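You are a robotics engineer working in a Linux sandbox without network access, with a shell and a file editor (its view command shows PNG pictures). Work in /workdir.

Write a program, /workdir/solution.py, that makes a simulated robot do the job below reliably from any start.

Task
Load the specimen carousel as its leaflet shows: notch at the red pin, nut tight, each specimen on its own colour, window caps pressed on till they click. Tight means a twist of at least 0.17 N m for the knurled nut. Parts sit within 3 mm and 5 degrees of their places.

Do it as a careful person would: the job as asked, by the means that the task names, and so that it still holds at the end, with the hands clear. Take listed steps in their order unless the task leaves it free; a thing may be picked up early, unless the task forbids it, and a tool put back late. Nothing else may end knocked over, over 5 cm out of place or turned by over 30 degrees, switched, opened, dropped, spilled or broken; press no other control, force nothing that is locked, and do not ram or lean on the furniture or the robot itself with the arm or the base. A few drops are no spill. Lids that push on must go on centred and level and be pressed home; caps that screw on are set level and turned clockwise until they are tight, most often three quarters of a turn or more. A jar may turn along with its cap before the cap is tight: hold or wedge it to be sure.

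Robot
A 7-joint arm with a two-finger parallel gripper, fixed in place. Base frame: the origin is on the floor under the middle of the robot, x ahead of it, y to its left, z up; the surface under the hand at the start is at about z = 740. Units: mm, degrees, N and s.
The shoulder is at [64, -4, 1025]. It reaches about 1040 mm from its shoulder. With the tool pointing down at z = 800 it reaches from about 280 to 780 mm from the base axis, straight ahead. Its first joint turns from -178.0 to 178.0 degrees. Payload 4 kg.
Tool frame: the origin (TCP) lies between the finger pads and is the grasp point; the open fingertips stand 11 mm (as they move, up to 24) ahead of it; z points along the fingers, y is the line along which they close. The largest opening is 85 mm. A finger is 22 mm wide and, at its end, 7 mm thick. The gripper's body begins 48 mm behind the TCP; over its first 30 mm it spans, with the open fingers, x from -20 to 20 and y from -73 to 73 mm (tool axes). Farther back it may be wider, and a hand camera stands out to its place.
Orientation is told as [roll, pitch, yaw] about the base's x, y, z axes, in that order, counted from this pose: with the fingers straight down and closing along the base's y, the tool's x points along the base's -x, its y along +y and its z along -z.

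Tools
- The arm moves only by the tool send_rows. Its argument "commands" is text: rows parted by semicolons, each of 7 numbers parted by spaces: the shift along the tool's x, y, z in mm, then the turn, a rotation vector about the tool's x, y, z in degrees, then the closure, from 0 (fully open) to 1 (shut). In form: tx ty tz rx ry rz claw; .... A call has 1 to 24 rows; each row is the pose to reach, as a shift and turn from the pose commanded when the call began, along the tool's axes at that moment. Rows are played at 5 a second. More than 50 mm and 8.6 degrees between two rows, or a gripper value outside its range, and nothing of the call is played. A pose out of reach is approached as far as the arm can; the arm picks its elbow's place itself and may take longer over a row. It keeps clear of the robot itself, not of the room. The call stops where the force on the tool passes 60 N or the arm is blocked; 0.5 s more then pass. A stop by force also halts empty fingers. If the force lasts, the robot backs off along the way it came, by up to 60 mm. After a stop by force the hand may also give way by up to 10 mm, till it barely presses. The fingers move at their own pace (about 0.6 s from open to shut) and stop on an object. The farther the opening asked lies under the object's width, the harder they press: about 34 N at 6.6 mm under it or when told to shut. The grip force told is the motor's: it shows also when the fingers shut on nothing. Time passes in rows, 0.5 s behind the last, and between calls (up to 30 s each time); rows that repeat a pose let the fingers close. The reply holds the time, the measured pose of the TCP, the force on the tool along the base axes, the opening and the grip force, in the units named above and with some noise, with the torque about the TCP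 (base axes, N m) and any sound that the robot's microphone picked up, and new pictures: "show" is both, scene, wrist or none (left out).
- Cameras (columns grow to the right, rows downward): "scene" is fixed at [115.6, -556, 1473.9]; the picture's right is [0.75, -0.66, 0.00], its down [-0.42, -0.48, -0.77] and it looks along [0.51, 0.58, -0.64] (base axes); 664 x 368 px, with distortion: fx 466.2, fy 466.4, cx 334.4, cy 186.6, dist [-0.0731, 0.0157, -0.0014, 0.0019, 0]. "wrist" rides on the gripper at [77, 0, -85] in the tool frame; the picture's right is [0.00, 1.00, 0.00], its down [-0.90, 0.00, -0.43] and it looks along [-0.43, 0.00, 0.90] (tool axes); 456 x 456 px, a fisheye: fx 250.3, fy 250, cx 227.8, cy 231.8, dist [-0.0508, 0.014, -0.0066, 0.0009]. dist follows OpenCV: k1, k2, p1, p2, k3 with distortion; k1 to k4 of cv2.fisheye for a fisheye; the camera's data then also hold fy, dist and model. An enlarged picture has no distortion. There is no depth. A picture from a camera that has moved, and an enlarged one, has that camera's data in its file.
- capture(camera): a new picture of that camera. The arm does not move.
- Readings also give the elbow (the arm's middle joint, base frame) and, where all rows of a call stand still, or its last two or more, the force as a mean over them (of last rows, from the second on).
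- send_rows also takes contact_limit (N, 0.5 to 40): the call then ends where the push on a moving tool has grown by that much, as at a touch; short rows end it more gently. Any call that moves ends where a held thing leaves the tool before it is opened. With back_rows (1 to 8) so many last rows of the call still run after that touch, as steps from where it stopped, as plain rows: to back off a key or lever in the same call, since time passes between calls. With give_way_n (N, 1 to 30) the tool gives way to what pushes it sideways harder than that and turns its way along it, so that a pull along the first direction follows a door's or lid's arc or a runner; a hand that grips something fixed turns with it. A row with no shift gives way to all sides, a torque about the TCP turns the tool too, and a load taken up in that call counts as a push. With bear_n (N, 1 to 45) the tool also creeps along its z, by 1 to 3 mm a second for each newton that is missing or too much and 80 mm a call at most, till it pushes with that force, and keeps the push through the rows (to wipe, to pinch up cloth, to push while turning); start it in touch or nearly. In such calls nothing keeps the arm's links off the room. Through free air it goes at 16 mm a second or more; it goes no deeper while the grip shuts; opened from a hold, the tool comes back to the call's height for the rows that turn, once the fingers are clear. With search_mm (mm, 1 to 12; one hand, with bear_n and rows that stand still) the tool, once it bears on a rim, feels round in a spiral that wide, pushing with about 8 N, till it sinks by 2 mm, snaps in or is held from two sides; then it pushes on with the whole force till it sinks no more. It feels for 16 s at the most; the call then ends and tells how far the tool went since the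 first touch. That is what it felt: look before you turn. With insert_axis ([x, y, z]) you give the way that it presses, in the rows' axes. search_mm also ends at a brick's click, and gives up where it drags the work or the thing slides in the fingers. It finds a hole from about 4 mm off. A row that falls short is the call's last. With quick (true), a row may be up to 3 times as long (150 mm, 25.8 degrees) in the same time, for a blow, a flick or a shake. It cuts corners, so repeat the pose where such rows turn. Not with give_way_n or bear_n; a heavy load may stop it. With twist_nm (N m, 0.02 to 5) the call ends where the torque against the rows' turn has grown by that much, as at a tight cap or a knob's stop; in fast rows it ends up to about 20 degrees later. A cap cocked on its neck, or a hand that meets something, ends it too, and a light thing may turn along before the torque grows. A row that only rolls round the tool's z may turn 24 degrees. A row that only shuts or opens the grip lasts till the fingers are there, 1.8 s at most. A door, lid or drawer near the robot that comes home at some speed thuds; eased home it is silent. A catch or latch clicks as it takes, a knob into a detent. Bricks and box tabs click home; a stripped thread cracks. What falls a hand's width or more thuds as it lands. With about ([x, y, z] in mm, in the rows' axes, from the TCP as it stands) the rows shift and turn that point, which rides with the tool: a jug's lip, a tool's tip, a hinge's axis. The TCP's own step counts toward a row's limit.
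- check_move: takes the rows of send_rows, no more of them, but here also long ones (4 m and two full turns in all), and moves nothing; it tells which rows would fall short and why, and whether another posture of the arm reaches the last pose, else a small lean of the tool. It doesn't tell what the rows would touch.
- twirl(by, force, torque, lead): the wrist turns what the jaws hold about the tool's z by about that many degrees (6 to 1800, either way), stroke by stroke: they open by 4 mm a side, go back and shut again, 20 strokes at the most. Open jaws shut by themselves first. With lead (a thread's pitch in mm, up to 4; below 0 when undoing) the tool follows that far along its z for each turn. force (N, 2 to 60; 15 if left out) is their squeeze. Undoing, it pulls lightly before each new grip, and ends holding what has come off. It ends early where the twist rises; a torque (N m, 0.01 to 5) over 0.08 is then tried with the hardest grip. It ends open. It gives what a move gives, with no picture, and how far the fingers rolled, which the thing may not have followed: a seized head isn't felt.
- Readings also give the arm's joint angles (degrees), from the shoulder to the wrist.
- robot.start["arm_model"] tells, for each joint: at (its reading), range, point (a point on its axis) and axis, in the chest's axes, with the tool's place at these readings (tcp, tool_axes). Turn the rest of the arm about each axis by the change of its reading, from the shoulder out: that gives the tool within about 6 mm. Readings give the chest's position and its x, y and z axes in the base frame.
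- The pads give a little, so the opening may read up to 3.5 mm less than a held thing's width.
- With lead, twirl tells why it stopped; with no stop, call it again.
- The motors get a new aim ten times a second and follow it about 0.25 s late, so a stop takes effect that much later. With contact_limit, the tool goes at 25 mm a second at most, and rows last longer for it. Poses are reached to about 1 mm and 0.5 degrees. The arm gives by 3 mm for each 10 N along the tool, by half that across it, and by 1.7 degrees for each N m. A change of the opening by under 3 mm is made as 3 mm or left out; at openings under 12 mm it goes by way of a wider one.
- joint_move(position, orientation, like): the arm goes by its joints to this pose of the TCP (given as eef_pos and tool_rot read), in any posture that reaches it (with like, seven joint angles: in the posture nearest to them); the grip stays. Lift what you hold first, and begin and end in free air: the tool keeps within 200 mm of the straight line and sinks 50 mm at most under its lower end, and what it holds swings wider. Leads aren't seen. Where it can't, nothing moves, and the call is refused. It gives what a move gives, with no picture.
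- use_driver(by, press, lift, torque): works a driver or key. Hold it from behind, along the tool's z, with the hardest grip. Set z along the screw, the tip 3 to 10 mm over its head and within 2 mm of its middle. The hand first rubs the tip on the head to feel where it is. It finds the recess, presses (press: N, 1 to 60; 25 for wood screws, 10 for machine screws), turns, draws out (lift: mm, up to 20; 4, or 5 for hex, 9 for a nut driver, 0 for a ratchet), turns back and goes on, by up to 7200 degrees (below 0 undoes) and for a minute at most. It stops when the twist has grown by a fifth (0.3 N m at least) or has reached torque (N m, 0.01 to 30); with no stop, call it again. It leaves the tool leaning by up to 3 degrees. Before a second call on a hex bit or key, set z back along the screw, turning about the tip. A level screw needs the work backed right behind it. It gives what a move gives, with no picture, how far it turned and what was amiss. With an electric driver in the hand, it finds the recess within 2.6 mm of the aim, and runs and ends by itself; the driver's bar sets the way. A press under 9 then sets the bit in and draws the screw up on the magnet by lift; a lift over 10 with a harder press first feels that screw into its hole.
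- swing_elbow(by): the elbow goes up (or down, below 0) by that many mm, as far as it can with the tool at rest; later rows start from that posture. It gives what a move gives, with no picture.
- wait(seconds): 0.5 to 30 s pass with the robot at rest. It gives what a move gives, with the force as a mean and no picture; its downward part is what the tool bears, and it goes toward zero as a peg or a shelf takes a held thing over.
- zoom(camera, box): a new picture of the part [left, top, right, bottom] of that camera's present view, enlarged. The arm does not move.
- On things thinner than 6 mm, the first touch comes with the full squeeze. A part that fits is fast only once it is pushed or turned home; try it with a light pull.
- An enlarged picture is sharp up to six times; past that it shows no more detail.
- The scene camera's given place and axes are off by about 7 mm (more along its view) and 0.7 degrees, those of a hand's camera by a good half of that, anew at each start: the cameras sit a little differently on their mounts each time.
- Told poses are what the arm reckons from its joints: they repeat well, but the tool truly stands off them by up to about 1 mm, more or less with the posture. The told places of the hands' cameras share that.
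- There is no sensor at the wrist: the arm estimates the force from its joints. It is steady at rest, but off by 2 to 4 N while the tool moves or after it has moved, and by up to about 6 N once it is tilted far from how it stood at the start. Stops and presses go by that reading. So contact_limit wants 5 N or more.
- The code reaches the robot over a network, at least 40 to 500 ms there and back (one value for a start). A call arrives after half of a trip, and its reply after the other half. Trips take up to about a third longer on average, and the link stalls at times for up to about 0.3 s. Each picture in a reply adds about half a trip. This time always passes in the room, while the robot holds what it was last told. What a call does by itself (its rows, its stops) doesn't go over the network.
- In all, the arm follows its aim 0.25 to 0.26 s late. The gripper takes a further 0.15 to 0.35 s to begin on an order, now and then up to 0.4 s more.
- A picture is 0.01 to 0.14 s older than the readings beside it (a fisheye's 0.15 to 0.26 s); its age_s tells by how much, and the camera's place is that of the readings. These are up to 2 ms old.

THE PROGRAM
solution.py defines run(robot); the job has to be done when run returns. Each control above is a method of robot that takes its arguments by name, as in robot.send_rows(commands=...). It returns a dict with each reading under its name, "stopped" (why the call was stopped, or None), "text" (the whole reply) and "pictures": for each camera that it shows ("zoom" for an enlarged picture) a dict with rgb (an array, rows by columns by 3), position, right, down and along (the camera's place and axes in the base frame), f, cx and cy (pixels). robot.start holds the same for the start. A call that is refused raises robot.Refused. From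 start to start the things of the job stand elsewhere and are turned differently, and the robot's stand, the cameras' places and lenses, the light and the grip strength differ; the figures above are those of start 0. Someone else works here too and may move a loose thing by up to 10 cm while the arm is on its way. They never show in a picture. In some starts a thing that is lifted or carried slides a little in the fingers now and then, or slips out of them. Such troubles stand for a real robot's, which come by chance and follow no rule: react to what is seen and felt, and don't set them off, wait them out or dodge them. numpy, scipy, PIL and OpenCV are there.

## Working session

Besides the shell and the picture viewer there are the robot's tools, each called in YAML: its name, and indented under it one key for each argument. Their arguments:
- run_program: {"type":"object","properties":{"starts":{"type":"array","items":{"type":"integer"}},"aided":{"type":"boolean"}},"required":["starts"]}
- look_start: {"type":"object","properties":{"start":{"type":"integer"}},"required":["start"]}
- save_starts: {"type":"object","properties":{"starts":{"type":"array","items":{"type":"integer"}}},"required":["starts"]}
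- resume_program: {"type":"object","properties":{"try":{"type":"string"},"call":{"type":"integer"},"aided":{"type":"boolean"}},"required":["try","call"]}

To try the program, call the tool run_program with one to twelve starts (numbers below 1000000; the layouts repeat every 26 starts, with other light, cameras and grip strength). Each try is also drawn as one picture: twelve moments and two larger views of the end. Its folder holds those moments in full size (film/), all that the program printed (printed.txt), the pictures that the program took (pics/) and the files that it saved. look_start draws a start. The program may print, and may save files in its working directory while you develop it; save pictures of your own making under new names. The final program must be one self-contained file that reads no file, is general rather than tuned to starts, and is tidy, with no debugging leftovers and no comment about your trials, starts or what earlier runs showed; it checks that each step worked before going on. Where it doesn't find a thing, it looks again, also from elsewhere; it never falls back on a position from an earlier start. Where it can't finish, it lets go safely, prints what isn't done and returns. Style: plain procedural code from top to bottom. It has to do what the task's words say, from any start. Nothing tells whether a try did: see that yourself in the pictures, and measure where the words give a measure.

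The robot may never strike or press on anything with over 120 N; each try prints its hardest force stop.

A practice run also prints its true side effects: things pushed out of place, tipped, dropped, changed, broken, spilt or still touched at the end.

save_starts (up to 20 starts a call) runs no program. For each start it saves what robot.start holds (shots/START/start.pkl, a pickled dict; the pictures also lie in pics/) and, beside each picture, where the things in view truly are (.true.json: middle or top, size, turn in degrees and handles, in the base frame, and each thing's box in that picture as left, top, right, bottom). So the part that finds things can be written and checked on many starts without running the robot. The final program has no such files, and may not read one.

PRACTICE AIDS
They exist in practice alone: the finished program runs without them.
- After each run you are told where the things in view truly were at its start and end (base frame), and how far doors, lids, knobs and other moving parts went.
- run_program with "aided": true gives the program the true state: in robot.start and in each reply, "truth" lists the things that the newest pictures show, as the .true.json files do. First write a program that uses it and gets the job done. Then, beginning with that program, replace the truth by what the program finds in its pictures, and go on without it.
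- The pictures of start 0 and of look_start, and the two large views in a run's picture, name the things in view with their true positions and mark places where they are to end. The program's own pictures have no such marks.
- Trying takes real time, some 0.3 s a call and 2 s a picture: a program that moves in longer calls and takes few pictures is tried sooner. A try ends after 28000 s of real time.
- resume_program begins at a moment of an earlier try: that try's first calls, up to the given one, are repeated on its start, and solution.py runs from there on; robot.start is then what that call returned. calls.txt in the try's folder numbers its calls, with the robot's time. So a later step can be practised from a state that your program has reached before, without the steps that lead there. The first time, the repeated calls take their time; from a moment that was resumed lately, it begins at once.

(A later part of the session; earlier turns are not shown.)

View /workdir/pics/m.png

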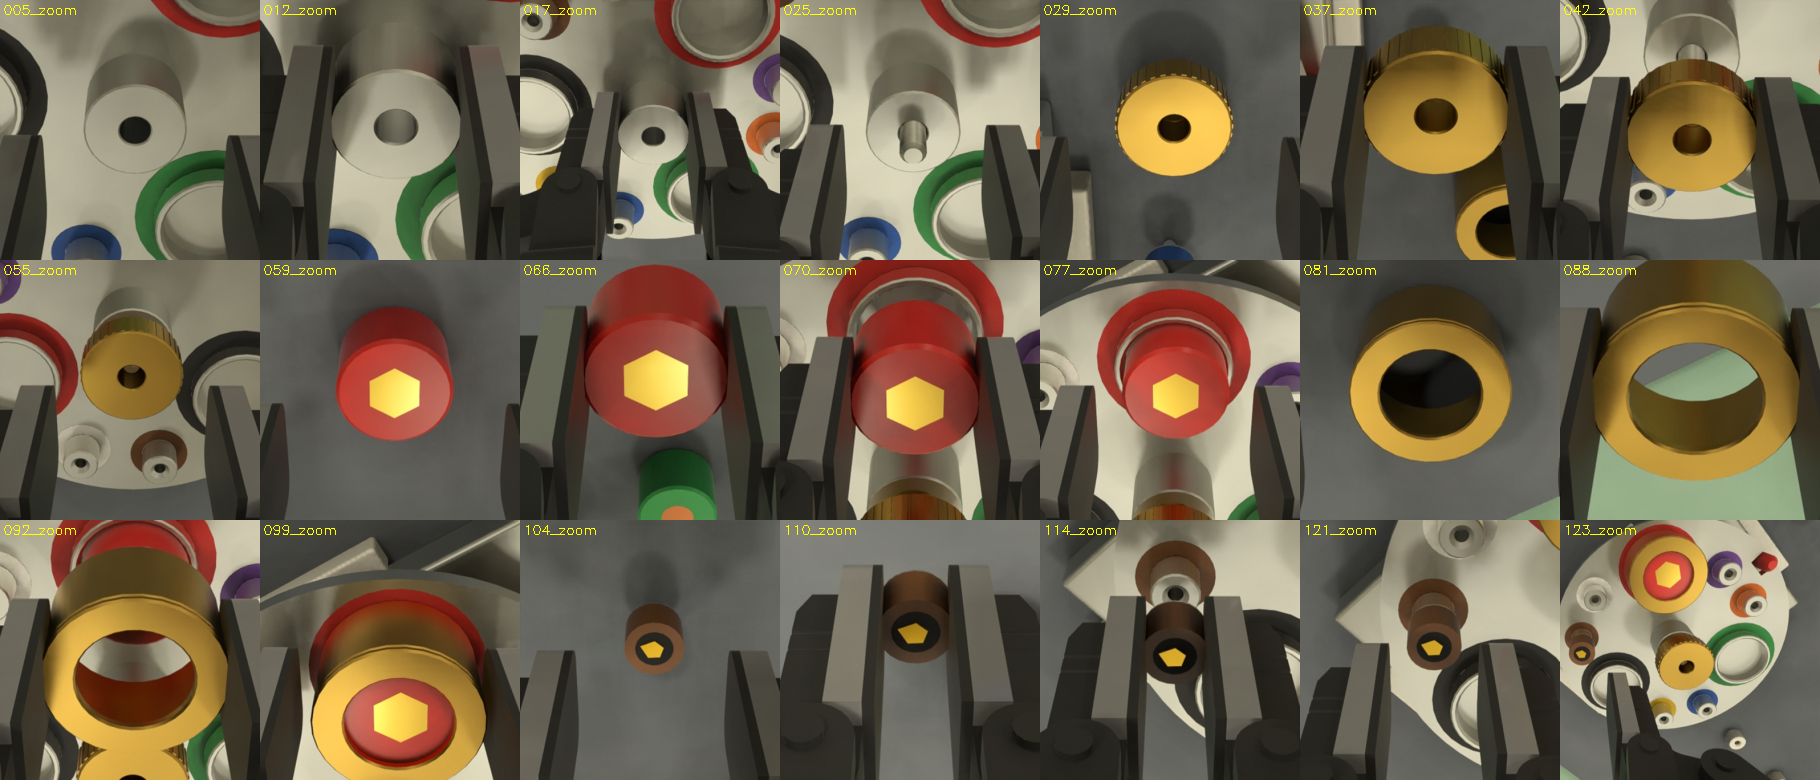

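```bash
cd /workdir && sed -n 1,60p dev/base0.py; cat runs/007_start0/printed.txt | cut -c1-330 | sed -n '/^twirl/,/^cap open/p' | tail -42;  cat runs/007_start0/printed.txt | cut -c1-200 | sed -n '/^cap open/,/^stub grip/p'; sed -n '40,56p' runs/007_start0/calls.txt | cut -c1-250
```

```text
import numpy as np, cv2, pickle
from scipy.spatial.transform import Rotation as Rot
R0=np.diag([-1.,1.,-1.])
S={}
def rv(v): return Rot.from_rotvec(np.radians(v)).as_matrix()
def ori(yaw=0,tilt=0):
    return rv([0,0,yaw])@rv([0,-tilt,0])@R0
def pose(r):
    return np.array(r["eef_pos"],float), Rot.from_euler("xyz",r["tool_rot"],degrees=True).as_matrix()@R0
def note(r):
    S["r"]=r; S["p"],S["R"]=pose(r)
    return r
def init(robot):
    S["robot"]=robot; note(robot.start); S["claw"]=0.0; S["log"]=[]
def brief(r): return f't={r["t"]} p={r["eef_pos"]} rot={r["tool_rot"]} F={r["force"]} T={r["ft_torque"]} open={r["opening"]} ff={r["finger_force"]} q={r["joint angles"]} stop={r["stopped"]}'
def extra(r):
    keys=("t:","eef_pos","tool_rot","force:","ft_torque","opening","finger_force","joint angles","elbow","chest","joints allow","mean force")
    return " | ".join(l for l in r["text"].split("\n") if not l.startswith(keys))
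def move(p,R=None,claw=None,step=40,turn=8,hold=1,**kw):
    p=np.array(p,float); R=S["R"] if R is None else R
    if claw is not None: S["claw"]=claw
    p0,Ra=S["p"],S["R"]
    w=Rot.from_matrix(Ra.T@R).as_rotvec(degrees=True)
    n=int(max(1,np.ceil(np.linalg.norm(p-p0)/step),np.ceil(np.linalg.norm(w)/turn)))
    path=[(p0+(p-p0)*k/n,Ra@rv(w*k/n)) for k in range(1,n+1)]+[(p,R)]*hold
    while path:
        part,path=path[:20],path[20:]
        rows=[]
        for q,Q in part:
            rows.append(" ".join(f"{v:.3f}" for v in [*(S["R"].T@(q-S["p"])),*Rot.from_matrix(S["R"].T@Q).as_rotvec(degrees=True),S["claw"]]))
        r=note(S["robot"].send_rows(commands="; ".join(rows),**kw))
        if extra(r): print("  >>",extra(r))
        if r["stopped"] or np.linalg.norm(S["p"]-part[-1][0])>8: break
    return r
def project(pic,P):
    P=np.atleast_2d(P)-pic["position"]
    c=P@np.array([pic["right"],pic["down"],pic["along"]]).T
    x,y=c[:,0]/c[:,2],c[:,1]/c[:,2]
    if pic.get("model")=="fisheye":
        rr=np.hypot(c[:,0],c[:,1])+1e-9; th=np.arctan2(rr,c[:,2]); k=pic["dist"]
        d=th*(1+k[0]*th**2+k[1]*th**4+k[2]*th**6+k[3]*th**8); x,y=c[:,0]/rr*d,c[:,1]/rr*d
    return np.c_[pic["f"]*x+pic["cx"],pic.get("fy",pic["f"])*y+pic["cy"]]
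def snap(tag,cam="wrist"):
    r=S["robot"].capture(camera=cam); p=r["pictures"][cam]; S["full"]=p
    S["log"].append((tag,p,S["r"]["eef_pos"],S["r"]["tool_rot"],S["r"]["joint angles"],S["r"]["opening"],r.get("truth"))); return p
def zoom(tag,P,half,cam="wrist"):
    if cam=="wrist":
        v=dict(S["robot"].start["pictures"]["wrist"]); v["position"]=S["p"]+S["R"]@np.array([77,0,-85.])
        v["right"],v["down"],v["along"]=S["R"]@[0,1,0],S["R"]@[-.903,0,-.43],S["R"]@[-.43,0,.903]
    else: v=S["robot"].start["pictures"]["scene"]
    u=project(v,P)[0]; H,W=v["rgb"].shape[:2]
    u=np.clip(u,half,[W-half,H-half])
    box=[int(u[0]-half),int(u[1]-half),int(u[0]+half),int(u[1]+half)]
    r=S["robot"].zoom(camera=cam,box=box); p=r["pictures"]["zoom"]; p["box"]=box
    S["log"].append((tag,p,S["r"]["eef_pos"],S["r"]["tool_rot"],S["r"]["joint angles"],S["r"]["opening"],r.get("truth")))
    return p
def save(): pickle.dump(S["log"],open("log.pkl","wb"))
twirl t=120.8 p=[652.1, 49.3, 836.5] rot=[0.5, 0.0, -9.6] F=[1.4, -0.5, 1.6] T=[0.14, 0.23, 0.19] open=37.3 ff=0.1 q=[25.8, 55.0, 45.5, 71.1, -39.3, 69.1, -168.9] stop=None fingers rolled: 1000.0 | strokes: 6
twirl t=192.9 p=[652.3, 49.7, 835.0] rot=[0.3, -0.1, -0.1] F=[0.5, -0.3, -0.4] T=[-0.07, -0.04, -0.11] open=37.3 ff=0.0 q=[24.5, 54.2, 42.0, 71.1, -36.3, 67.7, -161.2] stop=None fingers rolled: 890.0 | strokes: 6
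twirl t=231.8 p=[652.1, 49.3, 834.4] rot=[-0.4, 0.1, 124.5] F=[0.6, 0.1, 0.6] T=[-0.13, 0.15, 0.04] open=37.3 ff=0.0 q=[11.0, 49.4, 12.9, 70.7, -11.4, 60.6, -52.5] stop=the twist at the wrist rose to the torque asked for fingers rolled: 271.0 | strokes: 4 | stopped: the twist at the wrist rose to the torque asked for
nut open t=233.4 p=[652.1, 49.3, 834.4] rot=[-0.4, 0.1, 124.5] F=[0.5, 0.1, 0.8] T=[-0.12, 0.13, 0.02] open=32.4 ff=0.1 q=[11.0, 49.4, 12.9, 70.7, -11.4, 60.6, -52.5] stop=None
   go [-0.4  0.3  0.2] [1.0, -0.9, -0.2] 32.4 0.0 None
   go [ 0.  -0.1 -0.6] [1.1, -0.8, -0.1] 32.4 0.0 None
   go [1.2 0.5 0.4] [0.4, -1.8, 0.1] 41.2 0.0 None
   go [-0.2  -1.1   0.01] [0.3, -0.8, 0.1] 41.2 0.0 None
   go [-0.5   0.5  -0.39] [0.2, 0.4, 1.0] 41.2 0.1 None
   go [ 0.8  -0.4   0.21] [-0.3, -0.3, 1.0] 41.2 0.1 None
mount grip t=247.5 p=[577.8, 304.0, 784.0] rot=[0.2, 0.1, -90.2] F=[-0.2, -0.3, 1.3] T=[-0.11, -0.07, 0.07] open=24.8 ff=33.7 q=[20.7, 56.0, -19.9, 70.0, 19.7, 57.0, 46.6] stop=None
   go [-0.3   0.6   0.61] [0.9, -0.4, -1.6] 24.8 33.9 None
   go [ 0.1 -0.1 -0.6] [0.4, 0.1, 0.1] 24.8 33.6 None
   go [ 0.25 -0.37 -0.3 ] [0.6, -0.4, -0.1] 24.8 33.7 None
   go [-0.05  0.53  0.11] [1.1, 0.3, 0.3] 24.8 34.1 None
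   go [-0.35  0.13  0.21] [0.3, 0.7, 2.5] 24.8 33.7 None
   go [-0.05  0.13 -0.39] [1.0, -0.4, 1.8] 24.8 34.0 None
  >> stopped in row 6: the force on the tool changed by as much as was asked; the commanded pose now lies on the row's line, as far along as the tool got
   go [-0.15 -0.57  7.41] [1.2, -0.3, -0.2] 24.8 33.6 stopped in row 6: the force on the tool changed by as much as was asked; the commanded pose now lies on the row's line, as far along as the tool got
mount touch t=259.5 p=[671.7, 83.4, 821.0] rot=[-0.1, 0.0, -120.0] F=[1.2, -0.3, -0.2] T=[-0.01, 0.22, -0.13] open=24.8 ff=33.6 q=[1.2, 54.7, -14.3, 63.3, 12.8, 63.6, 44.7] stop=stopped in row 6: the force on the tool changed by as much as was asked; the commanded pose now lies on the row's line, as far along as the tool got
mount bear [ 0.25133985 -0.56795258  0.50599151] t=261.6 p=[672.1, 83.4, 817.1] rot=[-0.1, 0.1, -119.9] F=[-3.7, -0.7, 9.2] T=[0.04, 0.15, 0.16] open=24.8 ff=33.8 q=[1.2, 54.9, -14.2, 63.5, 12.9, 62.9, 44.6] stop=None
mount open t=263.8 p=[672.2, 83.4, 817.2] rot=[-0.1, 0.0, -120.0] F=[0.5, -0.5, 0.5] T=[0.13, 0.17, 0.11] open=33.7 ff=0.0 q=[1.2, 54.9, -14.2, 63.5, 12.9, 63.1, 44.6] stop=None
   go [-0.3  0.9 -5.9] [0.7, -0.2, 0.6] 33.7 0.1 None
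   go [-0.1 -0.6  0.3] [1.6, -0.1, 0.4] 33.7 0.1 None
   go [-0.7 -0.7 -0.6] [-0.3, -0.3, 0.6] 49.7 0.0 None
   go [-0.3  -0.1   0.63] [1.7, -1.1, 0.4] 49.7 0.0 None
   go [0.   0.   0.83] [1.3, -0.7, -0.1] 49.7 0.0 None
   go [ 0.2  -0.4  -0.27] [0.9, -1.3, 1.0] 49.7 0.2 None
cap grip t=276.1 p=[727.6, -205.8, 782.7] rot=[-0.2, -0.3, -120.0] F=[0.9, -0.5, 0.4] T=[0.02, 0.07, -0.11] open=33.1 ff=33.9 q=[-20.4, 70.7, -13.2, 33.9, 13.1, 76.5, 72.8] stop=None
   go [-0.1  -0.1  -0.27] [1.0, -1.2, -1.2] 33.1 33.6 None
   go [-0.1  0.3  0. ] [1.9, 0.3, -0.6] 33.1 34.1 None
   go [0.45 0.33 0.2 ] [1.3, -0.6, -0.2] 33.1 33.9 None
   go [ 0.45 -0.17 -0.87] [1.0, -0.3, 1.8] 33.1 33.4 None
   go [0.05 0.03 0.33] [1.3, -0.9, 1.1] 33.1 33.6 None
   go [-0.05  0.03  0.03] [0.9, -0.5, 0.9] 33.1 34.1 None
   go [ 0.45 -0.07  2.73] [-0.6, -0.2, 5.1] 33.1 33.8 None
cap touch t=289.8 p=[672.3, 83.9, 815.7] rot=[0.1, 0.0, -120.0] F=[-0.6, -0.2, 5.1] T=[-0.11, 0.11, 0.14] open=33.1 ff=33.8 q=[1.9, 54.8, -12.9, 63.6, 11.9, 62.7, 45.0] stop=None
  >> heard: snap
cap bear [ 0.55133985  1.03204742 -5.27025036] t=291.9 p=[672.4, 85.0, 810.7] rot=[0.6, 0.1, -120.0] F=[-12.2, -0.9, 34.6] T=[-0.33, 0.21, 0.07] open=33.1 ff=34.3 q=[2.1, 55.1, -12.7, 64.3, 12.2, 61.4, 44.7] stop=None
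cap open t=295.1 p=[671.9, 85.5, 810.5] rot=[0.3, 0.1, -119.9] F=[-0.2, -0.7, 2.1] T=[0.34, 0.24, -0.05] open=41.2 ff=0.1 q=[2.0, 55.0, -12.8, 64.3, 12.0, 61.6, 44.9] stop=None
cap open t=295.1 p=[671.9, 85.5, 810.5] rot=[0.3, 0.1, -119.9] F=[-0.2, -0.7, 2.1] T=[0.34, 0.24, -0.05] open=41.2 ff=0.1 q=[2.0, 55.0, -12.8, 64.3, 12.0, 61.6, 44.9] stop=None
   go [ -0.5  -1.7 -22.8] [-1.4, 0.2, -1.9] 40.9 0.0 None
   go [ 0.2 -0.3  0.8] [0.5, 0.1, -0.2] 40.9 0.1 None
   go [ 0.9 -0.2 -0.3] [1.6, 1.2, -0.7] 28.8 0.1 None
   go [-0.6  1.  -0.3] [0.8, 0.1, 0.4] 28.8 0.1 None
   go [ 0.6 -0.4 -0.6] [0.2, -0.5, 1.1] 28.8 0.1 None
   go [-0.4 -0.2  0.3] [1.0, -0.2, 1.6] 28.8 0.2 None
stub grip t=307.2 p=[722.7, -62.8, 786.7] rot=[0.0, 0.2, -89.9] F=[0.9, -0.4, 1.9] T=[-0.07, 0.18, 0.11] open=12.4 ff=33.9 q=[-12.1, 64.6, -18.7, 48.7, 17.9, 68.9, 87.3] stop=None
40 231.8 s twirl
41 233.4 s send_rows
42 235.0 s send_rows
43 235.2 s zoom
44 236.5 s send_rows
45 241.3 s send_rows
46 242.7 s send_rows
47 242.9 s zoom
48 244.4 s send_rows
49 245.8 s send_rows
50 247.5 s send_rows
51 248.9 s send_rows
52 250.3 s send_rows
53 250.5 s zoom
54 252.9 s send_rows
55 254.3 s send_rows
56 255.6 s send_rows
```

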